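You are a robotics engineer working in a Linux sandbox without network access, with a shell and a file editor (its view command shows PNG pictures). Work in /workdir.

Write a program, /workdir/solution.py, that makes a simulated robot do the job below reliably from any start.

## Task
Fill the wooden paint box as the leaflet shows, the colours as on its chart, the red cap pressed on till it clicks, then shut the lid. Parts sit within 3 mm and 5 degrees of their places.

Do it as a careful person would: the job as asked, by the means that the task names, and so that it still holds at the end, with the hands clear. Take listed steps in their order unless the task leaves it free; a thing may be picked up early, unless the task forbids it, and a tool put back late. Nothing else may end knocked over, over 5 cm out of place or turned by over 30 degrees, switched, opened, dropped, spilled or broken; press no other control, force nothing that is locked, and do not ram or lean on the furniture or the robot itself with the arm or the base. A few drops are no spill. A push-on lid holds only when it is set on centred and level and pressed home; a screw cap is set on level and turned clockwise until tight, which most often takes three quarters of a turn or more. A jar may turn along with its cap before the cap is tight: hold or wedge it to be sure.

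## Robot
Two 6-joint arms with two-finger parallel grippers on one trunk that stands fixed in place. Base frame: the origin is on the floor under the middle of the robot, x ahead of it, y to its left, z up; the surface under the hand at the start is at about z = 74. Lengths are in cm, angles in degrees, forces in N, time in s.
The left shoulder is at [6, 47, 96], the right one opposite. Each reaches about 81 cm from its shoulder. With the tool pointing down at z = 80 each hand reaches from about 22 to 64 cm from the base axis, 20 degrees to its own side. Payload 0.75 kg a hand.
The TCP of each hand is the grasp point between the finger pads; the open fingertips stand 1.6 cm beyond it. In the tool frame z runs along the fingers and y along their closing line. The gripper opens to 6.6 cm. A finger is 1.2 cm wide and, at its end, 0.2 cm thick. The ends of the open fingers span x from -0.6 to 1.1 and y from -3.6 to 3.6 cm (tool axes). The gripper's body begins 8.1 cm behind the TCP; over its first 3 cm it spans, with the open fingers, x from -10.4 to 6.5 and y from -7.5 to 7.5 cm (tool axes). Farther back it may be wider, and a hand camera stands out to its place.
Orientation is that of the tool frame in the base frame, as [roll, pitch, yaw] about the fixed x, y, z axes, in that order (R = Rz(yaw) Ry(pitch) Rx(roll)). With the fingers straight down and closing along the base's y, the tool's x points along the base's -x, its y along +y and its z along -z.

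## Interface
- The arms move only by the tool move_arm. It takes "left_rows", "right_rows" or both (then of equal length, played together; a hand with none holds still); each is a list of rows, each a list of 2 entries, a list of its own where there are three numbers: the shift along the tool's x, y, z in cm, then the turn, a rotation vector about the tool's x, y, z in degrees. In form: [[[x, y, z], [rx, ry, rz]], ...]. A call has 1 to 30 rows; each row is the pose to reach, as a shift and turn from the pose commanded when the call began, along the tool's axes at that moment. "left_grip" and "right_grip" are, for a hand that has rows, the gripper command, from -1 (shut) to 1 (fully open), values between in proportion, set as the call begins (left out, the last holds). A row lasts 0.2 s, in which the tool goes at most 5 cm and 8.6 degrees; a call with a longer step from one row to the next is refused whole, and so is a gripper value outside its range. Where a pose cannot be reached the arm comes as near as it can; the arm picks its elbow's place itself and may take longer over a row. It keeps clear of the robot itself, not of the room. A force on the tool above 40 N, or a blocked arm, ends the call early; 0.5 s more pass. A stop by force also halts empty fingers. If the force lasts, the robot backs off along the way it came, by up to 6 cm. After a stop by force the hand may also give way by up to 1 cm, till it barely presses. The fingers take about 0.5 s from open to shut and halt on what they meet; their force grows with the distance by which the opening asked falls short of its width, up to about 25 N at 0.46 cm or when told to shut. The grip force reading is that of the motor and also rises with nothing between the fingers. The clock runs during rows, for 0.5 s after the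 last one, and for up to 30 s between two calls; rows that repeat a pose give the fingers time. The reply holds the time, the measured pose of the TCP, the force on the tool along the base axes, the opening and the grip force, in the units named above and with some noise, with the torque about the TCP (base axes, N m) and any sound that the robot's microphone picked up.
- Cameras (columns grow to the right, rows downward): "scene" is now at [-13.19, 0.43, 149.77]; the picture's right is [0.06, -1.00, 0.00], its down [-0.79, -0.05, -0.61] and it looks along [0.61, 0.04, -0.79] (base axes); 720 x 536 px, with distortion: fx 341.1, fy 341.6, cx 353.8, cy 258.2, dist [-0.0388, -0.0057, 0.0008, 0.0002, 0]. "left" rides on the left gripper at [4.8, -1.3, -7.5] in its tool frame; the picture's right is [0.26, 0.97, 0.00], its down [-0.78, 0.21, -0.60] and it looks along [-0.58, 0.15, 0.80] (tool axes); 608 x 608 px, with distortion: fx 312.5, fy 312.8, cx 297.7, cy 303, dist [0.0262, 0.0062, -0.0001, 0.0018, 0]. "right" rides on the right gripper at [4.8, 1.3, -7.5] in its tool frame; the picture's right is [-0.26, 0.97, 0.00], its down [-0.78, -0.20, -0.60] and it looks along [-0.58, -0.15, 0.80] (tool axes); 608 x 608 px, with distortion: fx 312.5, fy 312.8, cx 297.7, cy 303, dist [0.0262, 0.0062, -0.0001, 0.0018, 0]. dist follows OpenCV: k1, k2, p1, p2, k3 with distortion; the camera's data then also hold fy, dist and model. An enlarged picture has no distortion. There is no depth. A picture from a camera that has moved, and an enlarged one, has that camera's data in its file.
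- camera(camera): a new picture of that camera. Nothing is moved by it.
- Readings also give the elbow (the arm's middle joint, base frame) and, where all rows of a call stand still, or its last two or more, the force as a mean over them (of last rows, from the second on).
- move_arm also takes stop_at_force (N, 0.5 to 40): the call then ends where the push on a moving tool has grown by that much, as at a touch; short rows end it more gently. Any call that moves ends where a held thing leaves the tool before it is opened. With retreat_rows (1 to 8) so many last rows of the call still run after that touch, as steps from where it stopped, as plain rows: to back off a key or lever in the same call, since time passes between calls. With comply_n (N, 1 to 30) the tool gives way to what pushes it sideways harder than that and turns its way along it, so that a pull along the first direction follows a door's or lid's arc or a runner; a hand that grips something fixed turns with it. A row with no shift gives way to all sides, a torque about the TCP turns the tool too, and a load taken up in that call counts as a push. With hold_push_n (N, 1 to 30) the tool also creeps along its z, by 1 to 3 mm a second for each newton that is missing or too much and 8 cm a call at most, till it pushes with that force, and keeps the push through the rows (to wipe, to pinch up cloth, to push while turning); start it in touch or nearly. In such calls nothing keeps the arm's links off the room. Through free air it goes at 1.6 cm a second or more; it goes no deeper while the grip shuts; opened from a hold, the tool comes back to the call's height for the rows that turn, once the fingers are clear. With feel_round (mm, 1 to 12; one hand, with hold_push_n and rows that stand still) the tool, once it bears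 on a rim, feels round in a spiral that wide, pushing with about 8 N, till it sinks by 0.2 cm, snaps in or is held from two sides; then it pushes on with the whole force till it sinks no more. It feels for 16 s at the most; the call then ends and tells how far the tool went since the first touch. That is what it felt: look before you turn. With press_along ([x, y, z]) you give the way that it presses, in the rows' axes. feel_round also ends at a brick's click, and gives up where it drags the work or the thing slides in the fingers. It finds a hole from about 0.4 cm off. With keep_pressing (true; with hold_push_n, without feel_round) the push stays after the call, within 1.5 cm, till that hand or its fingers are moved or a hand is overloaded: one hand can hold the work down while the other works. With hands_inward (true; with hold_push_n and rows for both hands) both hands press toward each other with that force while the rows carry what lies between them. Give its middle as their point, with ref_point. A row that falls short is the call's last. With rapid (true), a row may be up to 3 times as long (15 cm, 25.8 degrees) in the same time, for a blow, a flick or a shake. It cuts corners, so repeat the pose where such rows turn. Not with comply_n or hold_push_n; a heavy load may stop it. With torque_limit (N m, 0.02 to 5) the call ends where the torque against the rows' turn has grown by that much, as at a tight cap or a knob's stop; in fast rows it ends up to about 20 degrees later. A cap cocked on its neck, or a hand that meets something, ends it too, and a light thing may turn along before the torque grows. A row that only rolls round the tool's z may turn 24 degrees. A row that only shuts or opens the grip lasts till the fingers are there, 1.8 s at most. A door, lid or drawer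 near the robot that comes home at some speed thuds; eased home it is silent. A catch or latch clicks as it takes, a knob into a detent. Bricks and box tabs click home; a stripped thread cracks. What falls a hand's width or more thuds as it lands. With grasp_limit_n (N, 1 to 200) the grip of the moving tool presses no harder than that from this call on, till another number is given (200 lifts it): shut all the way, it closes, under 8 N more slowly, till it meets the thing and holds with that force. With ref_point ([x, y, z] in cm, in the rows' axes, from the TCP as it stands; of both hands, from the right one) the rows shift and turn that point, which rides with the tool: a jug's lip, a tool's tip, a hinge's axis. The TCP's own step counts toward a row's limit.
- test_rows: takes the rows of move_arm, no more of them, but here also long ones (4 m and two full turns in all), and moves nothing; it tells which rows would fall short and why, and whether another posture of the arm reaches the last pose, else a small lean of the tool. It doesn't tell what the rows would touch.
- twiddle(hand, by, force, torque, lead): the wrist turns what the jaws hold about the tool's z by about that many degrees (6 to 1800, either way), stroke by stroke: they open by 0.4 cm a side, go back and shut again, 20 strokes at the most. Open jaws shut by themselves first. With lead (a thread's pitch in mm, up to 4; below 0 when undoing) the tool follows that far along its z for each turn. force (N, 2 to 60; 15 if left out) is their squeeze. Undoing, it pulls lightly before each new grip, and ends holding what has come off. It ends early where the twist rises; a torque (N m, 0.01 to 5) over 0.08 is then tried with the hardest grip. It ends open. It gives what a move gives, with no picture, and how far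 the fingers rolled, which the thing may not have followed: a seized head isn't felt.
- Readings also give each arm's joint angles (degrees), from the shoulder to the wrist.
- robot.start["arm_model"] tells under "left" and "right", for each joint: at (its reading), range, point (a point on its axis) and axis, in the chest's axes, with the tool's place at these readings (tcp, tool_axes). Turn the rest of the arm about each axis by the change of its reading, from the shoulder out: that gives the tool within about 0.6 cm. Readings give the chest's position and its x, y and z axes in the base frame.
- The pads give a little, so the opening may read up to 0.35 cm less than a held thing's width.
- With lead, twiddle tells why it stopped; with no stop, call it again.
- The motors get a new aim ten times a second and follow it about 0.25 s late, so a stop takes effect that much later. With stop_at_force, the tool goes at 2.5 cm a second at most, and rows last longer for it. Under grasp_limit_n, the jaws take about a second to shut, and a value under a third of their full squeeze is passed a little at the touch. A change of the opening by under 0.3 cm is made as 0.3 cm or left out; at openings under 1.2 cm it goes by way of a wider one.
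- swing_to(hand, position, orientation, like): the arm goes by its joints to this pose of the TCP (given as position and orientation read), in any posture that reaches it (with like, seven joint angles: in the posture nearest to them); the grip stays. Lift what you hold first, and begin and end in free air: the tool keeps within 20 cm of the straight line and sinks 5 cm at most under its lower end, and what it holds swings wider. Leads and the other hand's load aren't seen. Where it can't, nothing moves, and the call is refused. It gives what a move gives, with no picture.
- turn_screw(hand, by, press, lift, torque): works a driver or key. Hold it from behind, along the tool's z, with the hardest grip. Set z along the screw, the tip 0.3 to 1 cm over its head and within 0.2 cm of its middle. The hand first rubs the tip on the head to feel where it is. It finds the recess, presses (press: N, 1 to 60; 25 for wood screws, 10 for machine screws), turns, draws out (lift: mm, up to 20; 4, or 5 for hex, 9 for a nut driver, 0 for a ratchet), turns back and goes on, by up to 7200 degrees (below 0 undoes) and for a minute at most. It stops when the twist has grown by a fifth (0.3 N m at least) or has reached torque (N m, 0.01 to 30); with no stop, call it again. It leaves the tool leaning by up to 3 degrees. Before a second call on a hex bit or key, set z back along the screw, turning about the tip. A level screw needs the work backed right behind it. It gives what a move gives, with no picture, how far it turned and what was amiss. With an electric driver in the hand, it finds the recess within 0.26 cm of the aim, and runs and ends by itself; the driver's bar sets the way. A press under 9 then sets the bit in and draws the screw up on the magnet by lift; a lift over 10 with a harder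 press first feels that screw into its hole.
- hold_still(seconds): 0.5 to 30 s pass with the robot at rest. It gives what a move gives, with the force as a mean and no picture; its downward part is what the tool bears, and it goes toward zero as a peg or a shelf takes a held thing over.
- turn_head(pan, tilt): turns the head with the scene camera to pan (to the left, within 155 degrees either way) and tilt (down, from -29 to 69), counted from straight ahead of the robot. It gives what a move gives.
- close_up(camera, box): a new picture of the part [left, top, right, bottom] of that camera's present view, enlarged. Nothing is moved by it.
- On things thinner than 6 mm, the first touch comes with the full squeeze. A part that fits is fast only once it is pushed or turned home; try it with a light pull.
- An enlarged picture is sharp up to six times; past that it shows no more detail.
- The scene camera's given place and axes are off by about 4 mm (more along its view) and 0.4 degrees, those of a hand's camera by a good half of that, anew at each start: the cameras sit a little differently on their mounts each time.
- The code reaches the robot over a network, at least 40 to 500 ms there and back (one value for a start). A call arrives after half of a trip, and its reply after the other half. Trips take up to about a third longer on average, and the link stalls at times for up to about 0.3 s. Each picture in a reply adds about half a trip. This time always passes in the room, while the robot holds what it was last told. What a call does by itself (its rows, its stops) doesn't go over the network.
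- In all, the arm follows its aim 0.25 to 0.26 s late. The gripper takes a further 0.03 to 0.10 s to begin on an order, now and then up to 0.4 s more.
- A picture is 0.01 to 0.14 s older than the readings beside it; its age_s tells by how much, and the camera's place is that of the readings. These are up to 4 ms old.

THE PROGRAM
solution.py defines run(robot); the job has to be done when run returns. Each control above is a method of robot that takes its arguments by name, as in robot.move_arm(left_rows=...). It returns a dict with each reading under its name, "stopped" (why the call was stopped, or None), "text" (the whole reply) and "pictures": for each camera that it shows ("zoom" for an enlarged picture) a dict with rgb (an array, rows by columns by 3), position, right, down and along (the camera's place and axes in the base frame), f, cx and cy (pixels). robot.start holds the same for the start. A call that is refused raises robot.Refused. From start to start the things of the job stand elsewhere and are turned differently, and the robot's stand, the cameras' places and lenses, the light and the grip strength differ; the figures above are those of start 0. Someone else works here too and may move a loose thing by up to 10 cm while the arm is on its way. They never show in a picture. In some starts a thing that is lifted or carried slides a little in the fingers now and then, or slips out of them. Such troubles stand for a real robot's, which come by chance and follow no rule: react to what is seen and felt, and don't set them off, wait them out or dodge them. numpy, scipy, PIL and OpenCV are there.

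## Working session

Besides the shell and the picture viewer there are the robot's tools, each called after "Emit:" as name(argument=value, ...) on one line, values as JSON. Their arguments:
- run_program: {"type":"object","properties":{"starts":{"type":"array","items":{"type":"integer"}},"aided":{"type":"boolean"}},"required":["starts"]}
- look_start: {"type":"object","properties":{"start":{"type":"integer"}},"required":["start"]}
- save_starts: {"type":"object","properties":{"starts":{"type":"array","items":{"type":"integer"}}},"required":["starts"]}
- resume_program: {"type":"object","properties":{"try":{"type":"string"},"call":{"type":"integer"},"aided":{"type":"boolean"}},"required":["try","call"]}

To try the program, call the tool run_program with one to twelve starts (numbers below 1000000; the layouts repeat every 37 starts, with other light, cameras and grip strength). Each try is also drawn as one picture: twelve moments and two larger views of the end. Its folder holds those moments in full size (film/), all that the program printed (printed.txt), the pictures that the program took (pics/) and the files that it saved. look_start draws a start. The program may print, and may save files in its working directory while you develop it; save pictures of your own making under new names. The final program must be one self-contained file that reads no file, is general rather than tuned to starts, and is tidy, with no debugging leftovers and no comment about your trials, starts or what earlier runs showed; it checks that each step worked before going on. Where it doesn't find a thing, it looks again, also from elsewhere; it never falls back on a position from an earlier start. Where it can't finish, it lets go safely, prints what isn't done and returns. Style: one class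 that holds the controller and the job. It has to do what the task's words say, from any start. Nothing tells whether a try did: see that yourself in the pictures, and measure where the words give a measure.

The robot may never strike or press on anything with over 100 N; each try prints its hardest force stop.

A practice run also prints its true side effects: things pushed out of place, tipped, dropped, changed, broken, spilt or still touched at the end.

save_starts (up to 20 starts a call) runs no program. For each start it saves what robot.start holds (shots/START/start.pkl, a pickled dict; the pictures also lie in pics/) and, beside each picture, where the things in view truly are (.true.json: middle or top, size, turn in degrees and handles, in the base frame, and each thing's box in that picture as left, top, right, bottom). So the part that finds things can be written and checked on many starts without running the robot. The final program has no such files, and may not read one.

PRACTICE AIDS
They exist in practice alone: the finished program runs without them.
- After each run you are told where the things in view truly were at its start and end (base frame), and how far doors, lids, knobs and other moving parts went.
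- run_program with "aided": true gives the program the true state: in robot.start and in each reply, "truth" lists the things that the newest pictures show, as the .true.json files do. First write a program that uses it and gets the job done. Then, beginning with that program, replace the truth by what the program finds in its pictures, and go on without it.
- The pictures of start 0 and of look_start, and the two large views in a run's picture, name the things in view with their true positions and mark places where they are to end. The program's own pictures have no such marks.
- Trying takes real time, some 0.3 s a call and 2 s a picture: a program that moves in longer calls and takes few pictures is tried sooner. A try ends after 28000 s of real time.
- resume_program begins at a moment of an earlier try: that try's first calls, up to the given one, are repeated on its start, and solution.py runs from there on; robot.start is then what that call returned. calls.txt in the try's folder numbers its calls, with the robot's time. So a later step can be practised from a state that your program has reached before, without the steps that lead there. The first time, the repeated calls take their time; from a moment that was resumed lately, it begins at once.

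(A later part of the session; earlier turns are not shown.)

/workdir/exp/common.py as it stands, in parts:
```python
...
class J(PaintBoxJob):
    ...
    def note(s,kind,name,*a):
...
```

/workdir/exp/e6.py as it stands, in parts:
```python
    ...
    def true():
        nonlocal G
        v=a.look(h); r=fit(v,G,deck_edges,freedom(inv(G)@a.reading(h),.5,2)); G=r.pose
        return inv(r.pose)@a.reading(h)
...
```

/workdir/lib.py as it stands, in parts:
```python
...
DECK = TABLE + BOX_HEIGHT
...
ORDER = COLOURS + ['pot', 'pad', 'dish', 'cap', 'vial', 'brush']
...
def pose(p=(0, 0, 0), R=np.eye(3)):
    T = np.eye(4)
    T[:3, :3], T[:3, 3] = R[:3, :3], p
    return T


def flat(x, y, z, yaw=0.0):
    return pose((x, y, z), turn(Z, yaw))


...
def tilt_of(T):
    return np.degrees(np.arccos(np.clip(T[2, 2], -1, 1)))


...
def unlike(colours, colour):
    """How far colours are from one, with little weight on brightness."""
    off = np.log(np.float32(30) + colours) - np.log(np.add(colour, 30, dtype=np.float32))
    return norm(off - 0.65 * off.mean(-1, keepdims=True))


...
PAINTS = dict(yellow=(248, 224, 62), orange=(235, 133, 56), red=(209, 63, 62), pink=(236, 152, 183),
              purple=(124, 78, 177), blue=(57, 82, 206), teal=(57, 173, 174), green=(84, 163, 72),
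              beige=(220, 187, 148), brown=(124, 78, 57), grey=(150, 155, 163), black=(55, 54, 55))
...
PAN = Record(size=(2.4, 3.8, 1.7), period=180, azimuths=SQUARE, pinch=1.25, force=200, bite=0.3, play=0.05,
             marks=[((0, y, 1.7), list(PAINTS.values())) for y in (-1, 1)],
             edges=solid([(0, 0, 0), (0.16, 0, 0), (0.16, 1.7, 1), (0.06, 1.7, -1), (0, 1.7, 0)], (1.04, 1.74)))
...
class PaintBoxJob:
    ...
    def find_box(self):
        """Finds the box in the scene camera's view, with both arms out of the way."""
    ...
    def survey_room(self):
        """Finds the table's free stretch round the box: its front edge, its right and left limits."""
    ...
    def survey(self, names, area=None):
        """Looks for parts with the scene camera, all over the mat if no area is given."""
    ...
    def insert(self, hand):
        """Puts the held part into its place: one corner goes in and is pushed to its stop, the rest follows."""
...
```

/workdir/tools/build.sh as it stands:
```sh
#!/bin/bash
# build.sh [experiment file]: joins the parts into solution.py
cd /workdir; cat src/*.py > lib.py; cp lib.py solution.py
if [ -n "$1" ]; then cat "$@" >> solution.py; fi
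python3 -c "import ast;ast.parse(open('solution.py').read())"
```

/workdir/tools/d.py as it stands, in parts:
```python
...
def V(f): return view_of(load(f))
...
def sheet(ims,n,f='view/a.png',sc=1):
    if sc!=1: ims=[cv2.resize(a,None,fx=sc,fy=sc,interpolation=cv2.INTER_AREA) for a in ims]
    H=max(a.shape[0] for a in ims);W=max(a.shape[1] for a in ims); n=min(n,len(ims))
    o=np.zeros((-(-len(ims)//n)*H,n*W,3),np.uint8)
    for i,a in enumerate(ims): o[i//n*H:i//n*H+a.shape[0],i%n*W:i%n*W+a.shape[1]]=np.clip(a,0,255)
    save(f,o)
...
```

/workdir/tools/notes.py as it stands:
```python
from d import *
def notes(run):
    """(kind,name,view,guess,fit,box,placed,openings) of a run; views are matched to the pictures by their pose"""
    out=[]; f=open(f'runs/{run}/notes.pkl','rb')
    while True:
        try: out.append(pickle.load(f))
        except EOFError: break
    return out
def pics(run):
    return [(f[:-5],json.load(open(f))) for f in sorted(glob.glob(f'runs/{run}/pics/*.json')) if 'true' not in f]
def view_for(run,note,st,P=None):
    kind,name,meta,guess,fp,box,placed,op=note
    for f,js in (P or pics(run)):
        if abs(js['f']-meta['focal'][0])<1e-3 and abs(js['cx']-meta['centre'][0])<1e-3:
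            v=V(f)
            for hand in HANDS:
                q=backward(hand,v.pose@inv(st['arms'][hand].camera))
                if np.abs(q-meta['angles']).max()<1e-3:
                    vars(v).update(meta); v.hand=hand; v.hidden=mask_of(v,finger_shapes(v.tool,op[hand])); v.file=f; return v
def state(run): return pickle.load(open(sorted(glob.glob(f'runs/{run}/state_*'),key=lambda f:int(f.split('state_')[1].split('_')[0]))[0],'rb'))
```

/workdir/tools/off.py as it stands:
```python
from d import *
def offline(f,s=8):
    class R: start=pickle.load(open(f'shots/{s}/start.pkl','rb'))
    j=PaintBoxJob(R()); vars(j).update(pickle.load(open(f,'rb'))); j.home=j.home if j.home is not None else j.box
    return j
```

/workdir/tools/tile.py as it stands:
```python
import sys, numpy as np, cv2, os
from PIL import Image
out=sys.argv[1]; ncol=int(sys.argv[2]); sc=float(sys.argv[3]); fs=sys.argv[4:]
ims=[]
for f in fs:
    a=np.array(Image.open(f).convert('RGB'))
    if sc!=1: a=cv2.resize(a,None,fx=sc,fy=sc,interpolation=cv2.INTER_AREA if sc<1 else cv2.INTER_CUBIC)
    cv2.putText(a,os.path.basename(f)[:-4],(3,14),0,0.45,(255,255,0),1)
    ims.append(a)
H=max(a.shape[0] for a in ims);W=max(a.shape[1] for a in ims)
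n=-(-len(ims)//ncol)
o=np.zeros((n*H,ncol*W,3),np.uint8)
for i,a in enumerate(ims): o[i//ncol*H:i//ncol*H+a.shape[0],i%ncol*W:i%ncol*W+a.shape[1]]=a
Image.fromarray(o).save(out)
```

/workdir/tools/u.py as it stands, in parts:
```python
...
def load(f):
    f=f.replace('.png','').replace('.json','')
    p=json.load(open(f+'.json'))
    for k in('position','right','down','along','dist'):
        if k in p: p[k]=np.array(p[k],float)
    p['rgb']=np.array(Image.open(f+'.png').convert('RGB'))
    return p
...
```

```bash
cd /workdir; for s in 33 8 2 22; do echo == $s; grep -E "ERR|room|survey|goals|got" runs/024_start$s/log.txt | cut -c1-220 | head -24; done; grep -n -E "brown|teal" runs/024_start33/log.txt | cut -c1-200 | grep -E "PLAN|seat |load"
```

```text
== 33
  10.1 #6 room box [57.81 -0.8  75.7 ] [  0.    0.  111.5] {'front': np.float64(40.00000000000004), 'right': np.float64(-18.471496837650754), 'left': np.float64(17.195169829016166)}
 119.6 #60 survey missing []
 119.6 #60 goals box [(np.float64(29.9), array([49., -3.]), -95), (np.float64(68.3), array([49. ,  2.1]), -95), (np.float64(30.8), array([49. , -1.3]), -110), (np.float64(22.1), array([49. ,  0.9]), -110), (np.float64(23
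 181.9 #88 got box [53.06  0.47 75.7 ] [  -0.   -0. -151.] [49.    0.94 75.7 ] [  -0.   -0. -110.]
 217.5 #108 got box [49.18  1.   75.7 ] [  -0.    -0.  -109.8] [49.    0.94 75.7 ] [  -0.   -0. -110.]
 557.6 #297 ERR teal the teal does not go into its place
 768.4 #417 ERR brown the brown does not go into its place
 855.6 #462 ERR brown the brown does not go into its place
 945.4 #510 ERR brown the brown does not go into its place
1028.7 #552 ERR brown the brown does not go into its place
1115.7 #597 ERR brown the brown does not go into its place
1336.0 #713 ERR pad the pad is not where it was
== 8
   9.1 #6 room box [49.7  -1.08 75.7 ] [  0.    0.  115.3] {'front': np.float64(25.666666666666686), 'right': np.float64(-19.411707169778317), 'left': np.float64(17.25495949688861)}
  98.4 #60 survey missing []
  98.4 #60 goals box [(np.float64(7.1), array([37., -3.]), -95), (np.float64(6.3), array([37. ,  2.2]), -95), (np.float64(6.5), array([37. , -2.2]), -110), (np.float64(6.1), array([37.,  1.]), -110), (np.float64(7.3), ar
 164.2 #92 got box [37.57  0.51 75.7 ] [  -0.    -0.  -113.3] [37.   1.  75.7] [  -0.   -0. -110.]
 179.6 #103 ERR yellow the yellow slipped out of the fingers
 616.1 #401 ERR pot the pot slipped out of the fingers
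 835.0 #542 ERR brush the box is not where it was
 885.1 #569 ERR brush the box is not where it was
 936.0 #597 ERR brush the box is not where it was
 988.7 #626 ERR brush the box is not where it was
1040.5 #654 ERR brush the box is not where it was
1092.7 #682 ERR brush the box is not where it was
1144.8 #711 ERR brush the box is not where it was
1194.4 #738 ERR brush the box is not where it was
1248.0 #767 ERR brush the box is not where it was
1307.1 #798 ERR brush the box is not where it was
1360.6 #828 ERR brush the box is not where it was
1413.8 #857 ERR brush the box is not where it was
1464.1 #884 ERR brush the box is not where it was
1519.0 #914 ERR brush the box is not where it was
1572.0 #944 ERR brush the box is not where it was
1622.5 #974 ERR brush the box is not where it was
== 2
  10.9 #6 room box [43.24 -0.95 75.7 ] [  -0.    -0.  -113.5] {'front': np.float64(30.666666666666693), 'right': np.float64(-19.285773782245798), 'left': np.float64(17.714226217754465)}
 144.8 #63 survey missing ['yellow', 'pot']
 144.8 #63 goals box [(np.float64(7.8), array([39.7, -3. ]), -95), (np.float64(5.5), array([39.7,  2.6]), -95), (np.float64(6.3), array([39.7, -2.1]), -110), (np.float64(5.4), array([39.7,  1.5]), -110), (np.float64(6.6)
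 201.9 #78 got box [39.91  1.45 75.7 ] [  -0.    -0.  -109.3] [39.67  1.46 75.7 ] [  -0.   -0. -110.]
 201.9 #87 ERR yellow the yellow is not to be seen
 201.9 #96 ERR yellow the yellow is not to be seen
 201.9 #105 ERR yellow the yellow is not to be seen
 201.9 #114 ERR yellow the yellow is not to be seen
 201.9 #123 ERR yellow the yellow is not to be seen
 201.9 #132 ERR yellow the yellow is not to be seen
 201.9 #141 ERR yellow the yellow is not to be seen
 201.9 #150 ERR yellow the yellow is not to be seen
1062.1 #592 ERR yellow the yellow is not to be seen
1062.1 #601 ERR yellow the yellow is not to be seen
1062.1 #610 ERR yellow the yellow is not to be seen
1062.1 #619 ERR yellow the yellow is not to be seen
1062.1 #628 ERR yellow the yellow is not to be seen
1062.1 #637 ERR yellow the yellow is not to be seen
1062.1 #646 ERR yellow the yellow is not to be seen
1062.1 #655 ERR yellow the yellow is not to be seen
== 22
   9.3 #6 room box [56.19 -4.9  75.7 ] [  0.    0.  107.6] {'front': np.float64(30.666666666666693), 'right': np.float64(-23.898740228474587), 'left': np.float64(12.434593104859005)}
  94.7 #60 survey missing ['orange']
  94.7 #60 goals box [(np.float64(9.7), array([39.7, -3. ]), -95), (np.float64(9.1), array([39.7, -3.8]), -110), (np.float64(9.2), array([39.7, -3.9]), -125)]
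 167.2 #98 got box [40.12 -3.81 75.7 ] [  -0.    -0.  -110.3] [39.67 -3.82 75.7 ] [  -0.   -0. -110.]
 211.4 #133 ERR orange the orange is not to be seen
 211.4 #142 ERR orange the orange is not to be seen
 211.4 #151 ERR orange the orange is not to be seen
 211.4 #160 ERR orange the orange is not to be seen
 211.4 #169 ERR orange the orange is not to be seen
 211.4 #178 ERR orange the orange is not to be seen
 211.4 #187 ERR orange the orange is not to be seen
 211.4 #196 ERR orange the orange is not to be seen
 884.1 #614 ERR orange the orange is not to be seen
 884.1 #623 ERR orange the orange is not to be seen
 884.1 #632 ERR orange the orange is not to be seen
 884.1 #641 ERR orange the orange is not to be seen
 884.1 #650 ERR orange the orange is not to be seen
 884.1 #659 ERR orange the orange is not to be seen
 884.1 #668 ERR orange the orange is not to be seen
 884.1 #677 ERR orange the orange is not to be seen
46: 302.0 #150 load orange [ 0.02  0.01 -0.02] [ 0.2 -0.1 -0. ] met 0.88 n 243 rgb [174  95  47] [('orange', 0.18), ('brown', 0.29)]
49: 313.1 #157 load orange [ 0.   -0.02  0.01] [-0.8  0.   0. ] met 0.81 n 229 rgb [187 104  56] [('orange', 0.18), ('brown', 0.27)]
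59: 349.7 #182 load red [ 0.03 -0.03 -0.06] [ 0.2 -0.4 -0. ] met 0.91 n 261 rgb [157  57  53] [('red', 0.16), ('brown', 0.29)]
95: 495.5 #263 PLAN teal left az 270 lean 7 cost 1.0 stage None
99: 523.9 #278 load teal [-0.   -0.06 -0.01] [ 0.6  0.3 -0.1] met 0.79 n 225 rgb [ 50 115 112] [('teal', 0.27), ('grey', 0.51)]
101: 532.5 #282 seat teal (-1, -1) corner [-0.79  0.78 -0.12] rot [0.9 0.1 0.4] F [0.9, 0.4, 8.2] w 2.28
102: 535.3 #285 load teal [ 0.   -0.01 -0.  ] [-0.5 -0.2 -0.1] met 0.76 n 211 rgb [ 55 115 112] [('teal', 0.3), ('grey', 0.47)]
104: 544.5 #289 seat teal (-1, -1) corner [-0.87  0.24 -0.04] rot [-0.2  0.6  0.8] F [-15.8, 14.2, 11.4] w 2.28
105: 547.2 #292 load teal [-0.   -0.01 -0.01] [-0.6  0.   0. ] met 0.74 n 209 rgb [ 56 116 113] [('teal', 0.3), ('grey', 0.46)]
107: 556.2 #296 seat teal (-1, -1) corner [-0.81  0.25 -0.08] rot [0.2 0.2 0.4] F [-13.0, 11.7, 10.4] w 2.28
109: 563.3 #301 load teal [-0.01 -0.04  0.02] [-2.9  0.   0.1] met 0.66 n 201 rgb [ 33 103  99] [('teal', 0.26), ('blue', 0.57)]
110: 575.6 #309 PLAN teal left az 270 lean 7 cost 1.0 stage None
114: 599.3 #323 load teal [ 0.01 -0.02 -0.06] [ 0.8 -0.7 -0.6] met 0.82 n 237 rgb [ 71 134 131] [('teal', 0.31), ('grey', 0.39)]
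116: 607.8 #327 seat teal (1, -1) corner [ 0.11 -0.07 -0.85] rot [-0.5 -0.1  0.4] F [-8.4, 4.9, 2.4] w 2.28
140: 703.5 #384 PLAN brown left az 0 lean -15 cost 2.9 stage None
144: 731.3 #399 load brown [-0.07  0.01 -0.11] [ 0.8  0.8 -0.2] met 0.86 n 272 rgb [103  63  44] [('brown', 0.09), ('black', 0.42)]
146: 739.2 #402 seat brown (-1, -1) corner [-0.48  0.08 -0.15] rot [ 0.3  1.1 -0.7] F [-16.4, 13.4, 10.6] w 3.67
147: 743.4 #405 load brown [ 0.   -0.01  0.01] [-0.3 -0.2  0. ] met 0.85 n 269 rgb [101  63  44] [('brown', 0.09), ('black', 0.41)]
149: 752.8 #409 seat brown (-1, -1) corner [-0.38  0.15 -0.19] rot [ 0.6  1.  -0.2] F [-14.2, 12.4, 9.6] w 3.67
150: 757.3 #412 load brown [-0.    0.   -0.01] [0. 0. 0.] met 0.84 n 265 rgb [99 62 43] [('brown', 0.1), ('black', 0.41)]
152: 766.9 #416 seat brown (-1, -1) corner [-0.44  0.14 -0.18] rot [ 0.4  1.1 -0.5] F [-16.4, 14.4, 11.4] w 3.67
154: 777.8 #421 load brown [-0.02  0.    0.07] [ 0.7 -0.3  0. ] met 0.81 n 262 rgb [63 40 28] [('brown', 0.28), ('black', 0.35)]
155: 790.5 #429 PLAN brown left az 0 lean -15 cost 2.7 stage None
159: 818.2 #443 load brown [-0.09  0.   -0.09] [ 0.7  0.8 -0. ] met 0.83 n 257 rgb [104  65  45] [('brown', 0.08), ('black', 0.43)]
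161: 826.9 #447 seat brown (-1, -1) corner [-0.46  0.1  -0.14] rot [ 0.3  1.  -0.4] F [-9.6, 7.9, 13.0] w 3.67
162: 831.5 #450 load brown [ 0.   -0.01  0.  ] [-0.2 -0.2  0. ] met 0.90 n 280 rgb [95 59 40] [('brown', 0.12), ('black', 0.41)]
164: 840.8 #454 seat brown (-1, -1) corner [-0.38  0.14 -0.16] rot [ 0.8  1.  -0.8] F [-14.2, 12.4, 10.4] w 3.67
165: 845.0 #457 load brown [-0.  0.  0.] [-0.   0.1 -0. ] met 0.93 n 286 rgb [97 60 42] [('brown', 0.11), ('black', 0.41)]
167: 854.2 #461 seat brown (-1, -1) corner [-0.46  0.15 -0.19] rot [ 0.3  1.  -0.5] F [-7.4, 6.9, 12.5] w 3.67
169: 865.0 #466 load brown [-0.02 -0.    0.07] [-0.1 -0.4  0. ] met 0.83 n 261 rgb [65 42 30] [('brown', 0.26), ('black', 0.33)]
170: 877.6 #474 PLAN brown left az 0 lean -15 cost 2.7 stage None
174: 908.3 #491 load brown [-0.12 -0.   -0.14] [0.8 0.7 0.7] met 0.87 n 277 rgb [93 57 39] [('brown', 0.13), ('black', 0.41)]
176: 917.1 #495 seat brown (-1, -1) corner [-0.47  0.14 -0.18] rot [ 0.5  1.3 -0.4] F [-16.1, 13.4, 10.3] w 3.67
177: 921.4 #498 load brown [-0.   -0.01 -0.01] [-0.4 -0.2  0. ] met 0.86 n 267 rgb [92 57 39] [('brown', 0.13), ('black', 0.41)]
179: 930.6 #502 seat brown (-1, -1) corner [-0.36  0.16 -0.17] rot [ 0.5  0.8 -0.3] F [-15.9, 13.5, 11.3] w 3.67
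180: 934.9 #505 load brown [0.   0.01 0.  ] [ 0.1 -0.  -0.1] met 0.85 n 265 rgb [93 58 40] [('brown', 0.13), ('black', 0.4)]
182: 943.9 #509 seat brown (-1, -1) corner [-0.45  0.11 -0.2 ] rot [ 0.5  1.2 -0.5] F [-16.4, 14.3, 12.8] w 3.67
184: 954.7 #514 load brown [-0.02 -0.    0.07] [-0.1 -0.3 -0. ] met 0.85 n 266 rgb [73 47 35] [('brown', 0.22), ('black', 0.33)]
185: 967.6 #522 PLAN brown left az 0 lean -15 cost 2.7 stage None
189: 995.0 #536 load brown [-0.12 -0.01 -0.04] [0.5 0.7 0.1] met 0.89 n 278 rgb [99 62 43] [('brown', 0.1), ('black', 0.41)]
191:1001.4 #538 seat brown (-1, -1) corner [-0.19  0.37 -0.15] rot [ 0.9  0.9 -0.9] F [-4.4, 2.9, 9.1] w 3.67
192:1005.8 #541 load brown [-0.    0.   -0.01] [-0.1 -0.   0.1] met 0.90 n 280 rgb [90 57 39] [('brown', 0.14), ('black', 0.39)]
194:1014.9 #545 seat brown (-1, -1) corner [-0.44  0.12 -0.16] rot [ 0.7  0.9 -0.7] F [-13.1, 12.3, 9.8] w 3.67
195:1019.2 #548 load brown [-0.   -0.   -0.01] [ 0.   0.1 -0.1] met 0.91 n 283 rgb [94 58 39] [('brown', 0.13), ('black', 0.41)]
197:1027.1 #551 seat brown (-1, -1) corner [-0.47  0.11 -0.13] rot [ 0.3  1.1 -0.8] F [-18.1, 16.0, 13.2] w 3.67
199:1038.0 #556 load brown [-0.02  0.    0.07] [ 0.7 -0.3 -0. ] met 0.83 n 268 rgb [67 44 31] [('brown', 0.25), ('black', 0.33)]
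200:1051.1 #564 PLAN brown left az 0 lean -7 cost 2.6 stage None
204:1079.7 #579 load brown [-0.06 -0.02 -0.08] [-0.3  0.6  0.1] met 0.74 n 232 rgb [84 49 32] [('brown', 0.19), ('black', 0.43)]
206:1087.4 #582 seat brown (-1, -1) corner [-0.45  0.13 -0.13] rot [ 0.4  0.8 -0.1] F [-2.4, 2.7, 14.2] w 3.67
207:1091.7 #585 load brown [-0.02 -0.01  0.01] [-0.4  0.8  0. ] met 0.86 n 264 rgb [87 52 34] [('brown', 0.17), ('black', 0.42)]
209:1100.8 #589 seat brown (-1, -1) corner [-0.41  0.29 -0.1 ] rot [ 0.7  0.8 -0.1] F [-2.8, 4.1, 10.4] w 3.67
210:1105.2 #592 load brown [-0.01  0.   -0.01] [ 0.2  0.1 -0.1] met 0.88 n 275 rgb [79 47 31] [('brown', 0.21), ('black', 0.42)]
212:1114.1 #596 seat brown (-1, -1) corner [-0.42  0.18 -0.1 ] rot [0.5 0.5 0.1] F [-9.2, 8.0, 9.5] w 3.67
214:1125.0 #601 load brown [-0.01 -0.    0.06] [ 0.  -0.2 -0. ] met 0.69 n 216 rgb [80 55 43] [('brown', 0.19), ('black', 0.29)]
215:1137.4 #609 PLAN brown left az 0 lean -7 cost 2.6 stage None
219:1164.6 #623 load brown [-0.08 -0.02 -0.06] [-0.4  0.5  0.1] met 0.80 n 251 rgb [85 51 33] [('brown', 0.18), ('black', 0.43)]
221:1171.0 #625 seat brown (-1, -1) corner [-0.02 -0.12 -0.91] rot [-0.2  0.7 -0.5] F [-15.6, 12.6, 6.9] w 3.67
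239:1247.1 #669 load black [ 0.02 -0.07 -0.13] [ 0.3  0.4 -0.2] met 0.73 n 224 rgb [56 54 52] [('black', 0.04), ('brown', 0.41)]
242:1260.8 #676 load black [ 0.01  0.   -0.02] [ 0.2 -0.4  0.1] met 0.68 n 210 rgb [61 59 56] [('black', 0.05), ('brown', 0.39)]
```

```bash
cd /workdir; grep -n "brush" runs/024_start8/log.txt | head -20 | cut -c1-200; sed -n '/#53[0-9]/p;/#54[0-9]/p' runs/024_start8/log.txt | cut -c1-200 | head -30; ls runs/024_start8 | grep -E "n05[3-5]"
```

```text
211: 808.5 #526 PLAN brush right az 0 lean 15 cost 3.1 stage None
212: 816.5 #529 sight brush [-0.34 -0.64  0.75] [ 0.  -0.   0.8] met 0.83 n 170 
213: 819.1 #532 sight brush [0.   0.01 0.03] [ 0.  -0.1 -0. ] met 0.83 n 165 
214: 821.9 #535 grip brush [-0.05 -0.1  -0.09] [ 0.3  0.  -0.2]
215: 835.0 #541 load brush [ 0.12 -0.    0.02] [-0.  -1.1 -0.5] met 0.71 n 105 
218: 835.0 #542 ERR brush the box is not where it was
219: 846.5 #546 load brush [-0.    0.01  0.02] [-0.   0.4  0.3] met 0.59 n 90 
220: 858.1 #554 PLAN brush right az 0 lean 15 cost 2.0 stage None
221: 867.9 #557 sight brush [-0.18 -0.54  0.8 ] [-0.   5.3  4.1] met 0.81 n 166 
222: 870.5 #560 sight brush [-0.03  0.01  0.01] [-0.   0.3  0. ] met 0.82 n 164 
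223: 873.3 #563 grip brush [ 0.08 -0.02 -0.09] [-0.1  0.2 -0.1]
224: 885.1 #568 load brush [ 0.15 -0.    0.02] [ 0.  -1.4 -0.5] met 0.68 n 102 
227: 885.1 #569 ERR brush the box is not where it was
228: 898.3 #573 load brush [-0.01  0.01  0.05] [-0.   0.8  0.3] met 0.61 n 93 
229: 909.8 #581 PLAN brush right az 0 lean 15 cost 3.1 stage None
230: 919.6 #584 sight brush [-0.36 -0.64  0.76] [ 0.  -0.2  0.2] met 0.84 n 172 
231: 921.7 #587 sight brush [ 0.03 -0.01  0.02] [ 0.  0. -0.] met 0.82 n 167 
232: 925.1 #591 grip brush [ 0.04  0.03 -0.01] [-0.2  0.  -0.1]
233: 936.0 #596 load brush [ 0.09 -0.   -0.04] [ 0.  -0.6 -0.6] met 0.57 n 86 
236: 936.0 #597 ERR brush the box is not where it was
 819.1 #532 sight brush [0.   0.01 0.03] [ 0.  -0.1 -0. ] met 0.83 n 165 
 821.9 #535 grip brush [-0.05 -0.1  -0.09] [ 0.3  0.  -0.2]
 835.0 #541 load brush [ 0.12 -0.    0.02] [-0.  -1.1 -0.5] met 0.71 n 105 
 835.0 #541 box box [-0.02  0.05 -0.13] [ 0.3  0.4 -0.2] met 0.59 n 362 
 835.0 #542 box box [-0.02  0.04 -0.13] [ 0.4  0.4 -0.2] met 0.55 n 339 
 835.0 #542 ERR brush the box is not where it was
 846.5 #546 load brush [-0.    0.01  0.02] [-0.   0.4  0.3] met 0.59 n 90 
n0532_sight_brush.jpg
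n0541_box_box.jpg
n0541_load_brush.jpg
n0542_box_box.jpg
n0546_load_brush.jpg
n0557_sight_brush.jpg
```

```bash
cd /workdir; python3 tools/tile.py view/a.png 2 1 runs/024_start8/n0541_box_box.jpg runs/024_start8/n0542_box_box.jpg; sed -n 93,117p runs/024_start33/log.txt | cut -c1-200; sed -n 140,154p runs/024_start33/log.txt | cut -c1-200
```

```text
 495.5 #263 seated blue [ 0.06 -0.03 -0.05] [0.  0.2 0. ] met 0.85 n 268 rgb [ 85  98 193] [('blue', 0.25), ('purple', 0.34)]
 495.5 #263 snug blue snug 0.85 loose 0.85 discord 0.25 [ 0.02 -0.03 -0.07] [0.1 1.9 0. ]
 495.5 #263 PLAN teal left az 270 lean 7 cost 1.0 stage None
 508.3 #267 sight teal [-0.23  0.22 -0.21] [ 0.8  0.1 -0.3] met 0.70 n 289 rgb [ 40 141 136] [('teal', 0.12), ('blue', 0.58)]
 511.9 #270 sight teal [ 0.01 -0.05  0.05] [-0.7 -0.1  0. ] met 0.78 n 321 rgb [ 32 112 108] [('teal', 0.22), ('blue', 0.58)]
 516.4 #273 grip teal [-0.07 -0.05 -0.02] [ 0.2 -0.  -0.1]
 523.9 #278 load teal [-0.   -0.06 -0.01] [ 0.6  0.3 -0.1] met 0.79 n 225 rgb [ 50 115 112] [('teal', 0.27), ('grey', 0.51)]
 523.9 #278 box box [-0.04  0.02 -0.  ] [-0.1 -0.  -0.2] met 0.91 n 387 
 532.5 #282 seat teal (-1, -1) corner [-0.79  0.78 -0.12] rot [0.9 0.1 0.4] F [0.9, 0.4, 8.2] w 2.28
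 535.3 #285 load teal [ 0.   -0.01 -0.  ] [-0.5 -0.2 -0.1] met 0.76 n 211 rgb [ 55 115 112] [('teal', 0.3), ('grey', 0.47)]
 535.3 #285 box box [ 0.01 -0.01 -0.01] [-0.1  0.   0. ] met 0.91 n 355 
 544.5 #289 seat teal (-1, -1) corner [-0.87  0.24 -0.04] rot [-0.2  0.6  0.8] F [-15.8, 14.2, 11.4] w 2.28
 547.2 #292 load teal [-0.   -0.01 -0.01] [-0.6  0.   0. ] met 0.74 n 209 rgb [ 56 116 113] [('teal', 0.3), ('grey', 0.46)]
 547.2 #292 box box [-0.01  0.   -0.01] [-0.1  0.   0. ] met 0.90 n 374 
 556.2 #296 seat teal (-1, -1) corner [-0.81  0.25 -0.08] rot [0.2 0.2 0.4] F [-13.0, 11.7, 10.4] w 2.28
 557.6 #297 ERR teal the teal does not go into its place
 563.3 #301 load teal [-0.01 -0.04  0.02] [-2.9  0.   0.1] met 0.66 n 201 rgb [ 33 103  99] [('teal', 0.26), ('blue', 0.57)]
 575.6 #309 PLAN teal left az 270 lean 7 cost 1.0 stage None
 584.0 #312 sight teal [-0.09  0.17 -0.17] [0.7 0.1 0.1] met 0.69 n 285 rgb [ 41 145 140] [('teal', 0.11), ('blue', 0.59)]
 587.5 #315 sight teal [ 0.   -0.05  0.08] [-0.7 -0.3 -0. ] met 0.72 n 298 rgb [ 35 121 116] [('teal', 0.19), ('blue', 0.58)]
 591.9 #318 grip teal [ 0.12 -0.06  0.02] [-0.2  0.1 -0. ]
 599.3 #323 load teal [ 0.01 -0.02 -0.06] [ 0.8 -0.7 -0.6] met 0.82 n 237 rgb [ 71 134 131] [('teal', 0.31), ('grey', 0.39)]
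 599.3 #323 box box [-0.   -0.09  0.1 ] [ 0.  -0.2 -0.2] met 0.92 n 319 
 607.8 #327 seat teal (1, -1) corner [ 0.11 -0.07 -0.85] rot [-0.5 -0.1  0.4] F [-8.4, 4.9, 2.4] w 2.28
 614.6 #333 box box [-0.02  0.   -0.04] [-0.1  0.2  0.5] met 0.84 n 549 
 703.5 #384 PLAN brown left az 0 lean -15 cost 2.9 stage None
 711.4 #387 sight brown [ 0.3  -0.31 -0.46] [-0.4 -0.8 -0.5] met 0.88 n 339 rgb [107  69  50] [('brown', 0.06), ('black', 0.4)]
 714.9 #390 sight brown [-0.03 -0.03  0.02] [-0.5  0.2  0. ] met 0.84 n 323 rgb [92 59 42] [('brown', 0.13), ('black', 0.38)]
 720.0 #394 grip brown [-0.05  0.04 -0.06] [ 0.   0.1 -0.1]
 731.3 #399 load brown [-0.07  0.01 -0.11] [ 0.8  0.8 -0.2] met 0.86 n 272 rgb [103  63  44] [('brown', 0.09), ('black', 0.42)]
 731.3 #399 box box [-0.06 -0.01  0.03] [0.1 0.  0.1] met 0.69 n 682 
 739.2 #402 seat brown (-1, -1) corner [-0.48  0.08 -0.15] rot [ 0.3  1.1 -0.7] F [-16.4, 13.4, 10.6] w 3.67
 743.4 #405 load brown [ 0.   -0.01  0.01] [-0.3 -0.2  0. ] met 0.85 n 269 rgb [101  63  44] [('brown', 0.09), ('black', 0.41)]
 743.4 #405 box box [-0.1  -0.08  0.03] [ 0.1 -0.  -0.2] met 0.73 n 677 
 752.8 #409 seat brown (-1, -1) corner [-0.38  0.15 -0.19] rot [ 0.6  1.  -0.2] F [-14.2, 12.4, 9.6] w 3.67
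 757.3 #412 load brown [-0.    0.   -0.01] [0. 0. 0.] met 0.84 n 265 rgb [99 62 43] [('brown', 0.1), ('black', 0.41)]
 757.3 #412 box box [ 0.    0.02 -0.03] [-0.1  0.  -0.1] met 0.70 n 669 
 766.9 #416 seat brown (-1, -1) corner [-0.44  0.14 -0.18] rot [ 0.4  1.1 -0.5] F [-16.4, 14.4, 11.4] w 3.67
 768.4 #417 ERR brown the brown does not go into its place
 777.8 #421 load brown [-0.02  0.    0.07] [ 0.7 -0.3  0. ] met 0.81 n 262 rgb [63 40 28] [('brown', 0.28), ('black', 0.35)]
```

View /workdir/view/a.png

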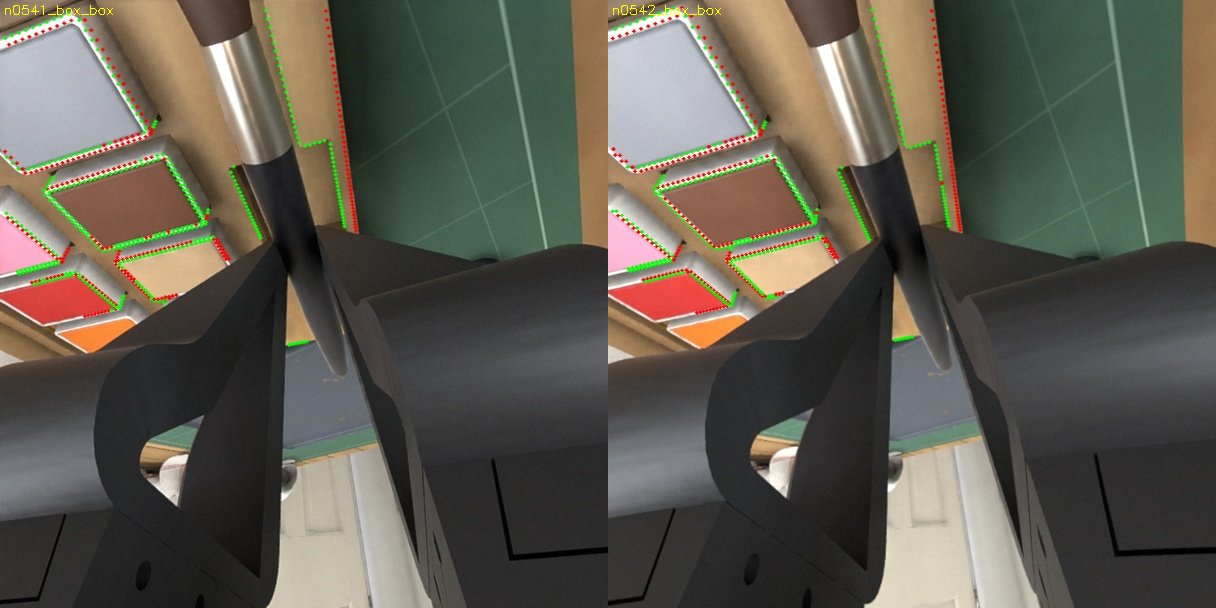

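```bash
cd /workdir; grep -n -E "^ *(5[0-9]|6[0-9]|7[0-9]|8[0-9]) " runs/024_start2/calls.txt | cut -c1-150 | sed -n 1,40p; ls runs/024_start2/pics | sed -n 1,200p | tr '\n' ' ' | cut -c1-1500
```

```text
50:50 128.9 s camera
51:51 135.3 s move_arm
52:52 138.3 s hold_still
53:53 138.8 s camera
54:54 144.8 s move_arm
55:55 145.2 s close_up
56:56 147.2 s close_up
57:57 147.8 s close_up
58:58 148.5 s close_up
59:59 149.2 s close_up
60:60 150.0 s close_up
61:61 150.7 s close_up
62:62 151.3 s close_up
63:63 152.0 s close_up
64:64 177.1 s move_arm
65:65 180.1 s hold_still
66:66 180.6 s camera
67:67 182.4 s move_arm
68:68 183.6 s move_arm
69:69 185.1 s move_arm
70:70 186.9 s move_arm
71:71 188.4 s move_arm
72:72 189.8 s move_arm
73:73 191.1 s move_arm
74:74 192.4 s move_arm
75:75 194.2 s move_arm
76:76 196.0 s move_arm
77:77 201.9 s move_arm
78:78 202.3 s close_up
79:79 204.1 s close_up
80:80 205.8 s close_up
81:81 206.4 s close_up
82:82 207.2 s close_up
83:83 207.8 s close_up
84:84 208.5 s close_up
85:85 209.2 s close_up
86:86 209.9 s close_up
87:87 210.6 s close_up
88:88 212.3 s close_up
89:89 214.0 s close_up
000_left.json 000_left.png 000_right.json 000_right.png 000_scene.json 000_scene.png 006_zoom.json 006_zoom.png 008_scene.json 008_scene.png 014_left.json 014_left.png 018_left.json 018_left.png 022_left.json 022_left.png 026_left.json 026_left.png 030_left.json 030_left.png 034_left.json 034_left.png 039_left.json 039_left.png 043_zoom.json 043_zoom.png 048_right.json 048_right.png 053_right.json 053_right.png 057_right.json 057_right.png 061_right.json 061_right.png 065_right.json 065_right.png 069_right.json 069_right.png 073_right.json 073_right.png 076_zoom.json 076_zoom.png 077_zoom.json 077_zoom.png 078_zoom.json 078_zoom.png 079_zoom.json 079_zoom.png 080_zoom.json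 080_zoom.png 081_zoom.json 081_zoom.png 082_zoom.json 082_zoom.png 083_zoom.json 083_zoom.png 084_zoom.json 084_zoom.png 088_left.json 088_left.png 102_zoom.json 102_zoom.png 103_zoom.json 103_zoom.png 104_zoom.json 104_zoom.png 105_zoom.json 105_zoom.png 106_zoom.json 106_zoom.png 107_zoom.json 107_zoom.png 108_zoom.json 108_zoom.png 109_zoom.json 109_zoom.png 110_zoom.json 110_zoom.png 111_zoom.json 111_zoom.png 112_zoom.json 112_zoom.png 113_zoom.json 113_zoom.png 115_zoom.json 115_zoom.png 116_zoom.json 116_zoom.png 117_zoom.json 117_zoom.png 118_zoom.json 118_zoom.png 119_zoom.json 119_zoom.png 120_zoom.json 120_zoom.png 121_zoom.json 121_zoom.png 122_zoom.json 122_zoom.png 123_zoom.json 123_zoom.png 124_zoom.json 124_zoom.png 125_zoom.json 125_zoom.png 126_zoom.json 126_zoom.png 127_zoom.json 127_zoom
```

```bash
cd /workdir; cat > /tmp/sv.py <<'E'
import sys; sys.path.insert(0,'/workdir/tools')
from notes import *
run=sys.argv[1]; s=int(run.split('start')[1]); first=int(sys.argv[2])
st=state(run)
tr=json.load(open(glob.glob(f'shots/{s}/pics/*scene.true.json')[0]))
print(type(tr), (tr if isinstance(tr,list) else list(tr))[:3])
ims=[V(f'runs/{run}/pics/{n:03d}_zoom').image for n in range(first,first+9) if os.path.exists(f'runs/{run}/pics/{n:03d}_zoom.png')]
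sheet(ims,4,sc=.55)
E
python3 /tmp/sv.py 024_start2 77
```

```text
<class 'dict'> ['time_s', 'things']
```

View /workdir/view/a.png

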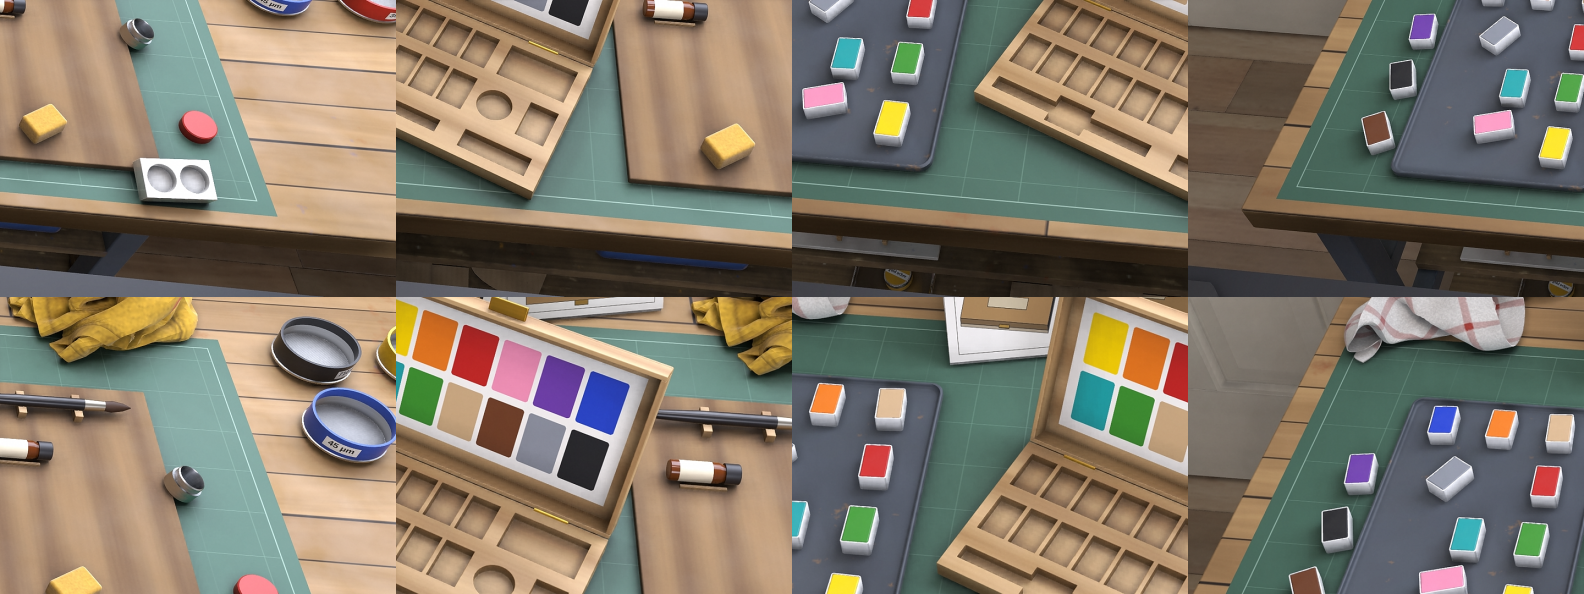

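```bash
cd /workdir; cat > tools/sv.py <<'E'
"""sv.py run first-picture [names]: replays a whole survey from a run's pictures"""
import sys; sys.path.insert(0,'/workdir/tools')
from notes import *
from off import offline
def replay(run,first,box=None):
    s=int(run.split('start')[1])%37
    f=sorted(glob.glob(f'runs/{run}/state_*'),key=lambda f:int(f.split('state_')[1].split('_')[0]))[0]
    j=offline(f,s); j.poses={}
    j.lenses={c:V(f'runs/{run}/pics/000_{c}') for c in ('scene','left','right')}
    if box is not None: j.box=box
    k=[first]
    def look(camera,points=None):
        v=V(f'runs/{run}/pics/{k[0]:03d}_zoom'); k[0]+=1; return v
    j.look=look
    return j
def truth(s):
    return {t['name']:t for t in json.load(open(glob.glob(f'shots/{s%37}/pics/*scene.true.json')[0]))['things']}
E
cat > /tmp/a.py <<'E'
import sys; sys.path.insert(0,'/workdir/tools')
from sv import *
import lib
j=replay('024_start2',77,flat(43.24,-.95,DECK,-113.5))
old=lib.sightings
def s2(tiles,part,count,taken):
    f=old(tiles,part,count,taken)
    print(part.size)
    for x in f: print('  ',x.pose[:3,3].round(1),round(tilt_of(x.pose)),'met %.2f merit %.2f'%(x.met,x.merit),x.colour.round(), [(c,round(float(unlike(x.colour,PAINTS[c])),2)) for c in sorted(PAINTS,key=lambda c:unlike(x.colour,PAINTS[c]))[:2]] if part is PAN else '')
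    return f
lib.sightings=s2
t=time.time(); j.survey(ORDER); print(time.time()-t)
print({k:v for k,v in list(truth(2).items())[:1]})
E
python3 /tmp/a.py
```

```text
(2.4, 3.8, 1.7)
   [44.5 39.4 74.5] 0 met 0.77 merit 1.09 [53. 52. 56.] [('black', 0.03), ('brown', 0.47)]
   [37.5 39.6 74.5] 0 met 0.78 merit 1.09 [117.  73.  54.] [('brown', 0.03), ('black', 0.43)]
   [44.6 21.4 74.5] 0 met 0.81 merit 1.11 [ 84. 166.  74.] [('green', 0.02), ('grey', 0.54)]
   [58.6 33.2 74.5] 0 met 0.72 merit 0.93 [ 55.  82. 220.] [('blue', 0.06), ('teal', 0.59)]
   [51.4 39.3 74.5] 0 met 0.70 merit 0.93 [119.  74. 180.] [('purple', 0.04), ('grey', 0.49)]
   [58.6 27.3 74.5] 0 met 0.74 merit 0.94 [253. 139.  55.] [('orange', 0.06), ('yellow', 0.33)]
   [44.6 27.3 74.5] 0 met 0.81 merit 1.01 [ 57. 178. 186.] [('teal', 0.05), ('blue', 0.56)]
   [51.6 30.7 74.5] 0 met 0.71 merit 0.93 [155. 159. 175.] [('grey', 0.04), ('pink', 0.31)]
   [51.6 21.4 74.5] 0 met 0.79 merit 1.01 [214.  61.  61.] [('red', 0.03), ('brown', 0.46)]
   [58.6 21.4 74.5] 0 met 0.78 merit 1.00 [227. 193. 157.] [('beige', 0.03), ('pink', 0.24)]
   [39.5 28.1 74.5] 4 met 0.86 merit 1.04 [255. 161. 201.] [('pink', 0.05), ('beige', 0.29)]
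   [32.6 -9.1 74.5] 8 met 0.52 merit 0.64 [217. 186. 153.] [('beige', 0.03), ('pink', 0.24)]
   [37.6 21.4 74.5] 0 met 0.77 merit 0.68 [255. 233.  46.] [('yellow', 0.18), ('orange', 0.44)]
   [ 40.3 -12.6  74.5] 0 met 0.29 merit 0.40 [236. 202. 165.] [('beige', 0.05), ('pink', 0.24)]
   [ 34.6 -20.   74.5] 0 met 0.32 merit 0.33 [179. 147. 119.] [('beige', 0.11), ('pink', 0.27)]
(3.2, 3.2, 2.0)
   [ 31.7 -38.1  74.4] 0 met 0.37 merit 0.39 [184. 182. 187.] 
   [ 31.9 -41.3  74.4] 0 met 0.32 merit 0.31 [182. 181. 186.] 
   [59.7 18.9 74.7] 25 met 0.39 merit 0.33 [ 90.  96. 109.] 
   [50.8 18.5 74.4] 0 met 0.22 merit 0.14 [ 90.  96. 109.] 
(2.6, 3.8, 1.9)
   [ 37.4 -28.1  74.6] 0 met 0.86 merit 1.01 [255. 213. 114.] 
   [ 38.  -11.6  74.6] 7 met 0.66 merit 0.49 [188. 158. 130.] 
   [ 35.5 -20.4  74.5] 0 met 0.47 merit 0.33 [186. 153. 121.] 
   [ 41.4 -12.9  74.5] 0 met 0.48 merit 0.36 [220. 186. 150.] 
(6.6, 3.8, 1.7)
   [ 32.4 -39.9  74.5] 16 met 0.87 merit 1.13 [255. 255. 255.] 
   [ 30.7 -41.2  74.5] 0 met 0.26 merit 0.21 [244. 236. 228.] 
   [ 30.7 -38.4  74.5] 0 met 0.34 merit 0.23 [231. 224. 217.] 
   [ 35.2 -10.4  74.5] 0 met 0.44 merit 0.16 [227. 195. 161.] 
(3.3, 3.3, 1.0)
   [ 38.9 -44.   74.6] 3 met 1.00 merit 1.27 [255. 141. 150.] 
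   [ 34.5 -20.5  74.5] 0 met 0.21 merit -0.10 [178. 146. 117.] 
   [39.5  5.8 74.5] 0 met 0.36 merit 0.05 [192. 160. 124.] 
   [42.2 -1.1 74.5] 0 met 0.44 merit 0.12 [187. 156. 124.] 
(6.0, 1.8, 1.8)
   [ 53.2 -25.4  74.5] 0 met 0.70 merit 0.83 [217. 219. 224.] 
   [ 31.1 -38.2  74.5] 0 met 0.34 merit 0.30 [191. 193. 193.] 
   [32.6 -9.5 74.5] 0 met 0.38 merit 0.19 [158. 148. 128.] 
   [ 33.4 -38.   74.5] 0 met 0.30 merit 0.20 [211. 202. 198.] 
(15.4, 1.15, 1.15)
   [ 60.2 -29.8  74.5] 0 met 0.62 merit 0.68 [99. 93. 93.] 
   [30.4 -8.6 74.5] 0 met 0.35 merit 0.28 [109. 108.  95.] 
   [ 32.7 -33.9  74.5] 0 met 0.34 merit 0.10 [92. 96. 96.] 
   [ 33.2 -36.2  74.5] 0 met 0.21 merit 0.04 [141. 139. 138.] 
8.960565567016602
{'wooden paint box': {'name': 'wooden paint box', 'centre': [42.6, -1.0, 74.8], 'size': [27.0, 15.0, 1.7], 'yaw': -114.0, 'tilt': 0, 'foot_top_z': [74.0, 75.7], 'box': [323, 256, 441, 342]}}
```

```bash
cd /workdir; for r in $(ls runs | sed 's/_start.*//' | sort -u); do echo -n "$r: "; for d in runs/${r}_*; do echo -n "$(echo $d | sed 's/.*start//')($(ls $d/pics 2>/dev/null| grep -c zoom.png)) "; done; echo; done; du -sh runs; df -h . | tail -1
```

```text
002: 1(0) 
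004: 13(8) 
005: 13(5) 
006: 18(6) 
007: 18(1) 
008: 24(0) 
009: 19(1) 
010: 19(1) 
011: 18(8) 
012: 2(0) 
013: 2(0) 
014: 19(0) 2(0) 24(0) 
015: 24(0) 3(0) 
016: 33(3) 8(6) 9(11) 
017: 33(15) 8(12) 9(12) 
018: 8(19) 
019: 8(20) 
020: 8(78) 
021: 8(61) 
022: 12(55) 33(74) 36(64) 8(89) 
023: 8(1) 
024: 2(238) 22(232) 33(144) 8(182) 
1.2G	runs
/dev/vda        252G  2.8G   79G   4% /
```

```bash
cd /workdir; cat > exp/e16.py <<'E'
class S(J):
    def assign(s,tiles,names): pass
def run(robot):
    j=S(robot); j.find_box(); j.survey_room(); j.survey(ORDER); j.note('done','ready')
E
tools/build.sh exp/common.py exp/e16.py
```

```text
(no output)
```

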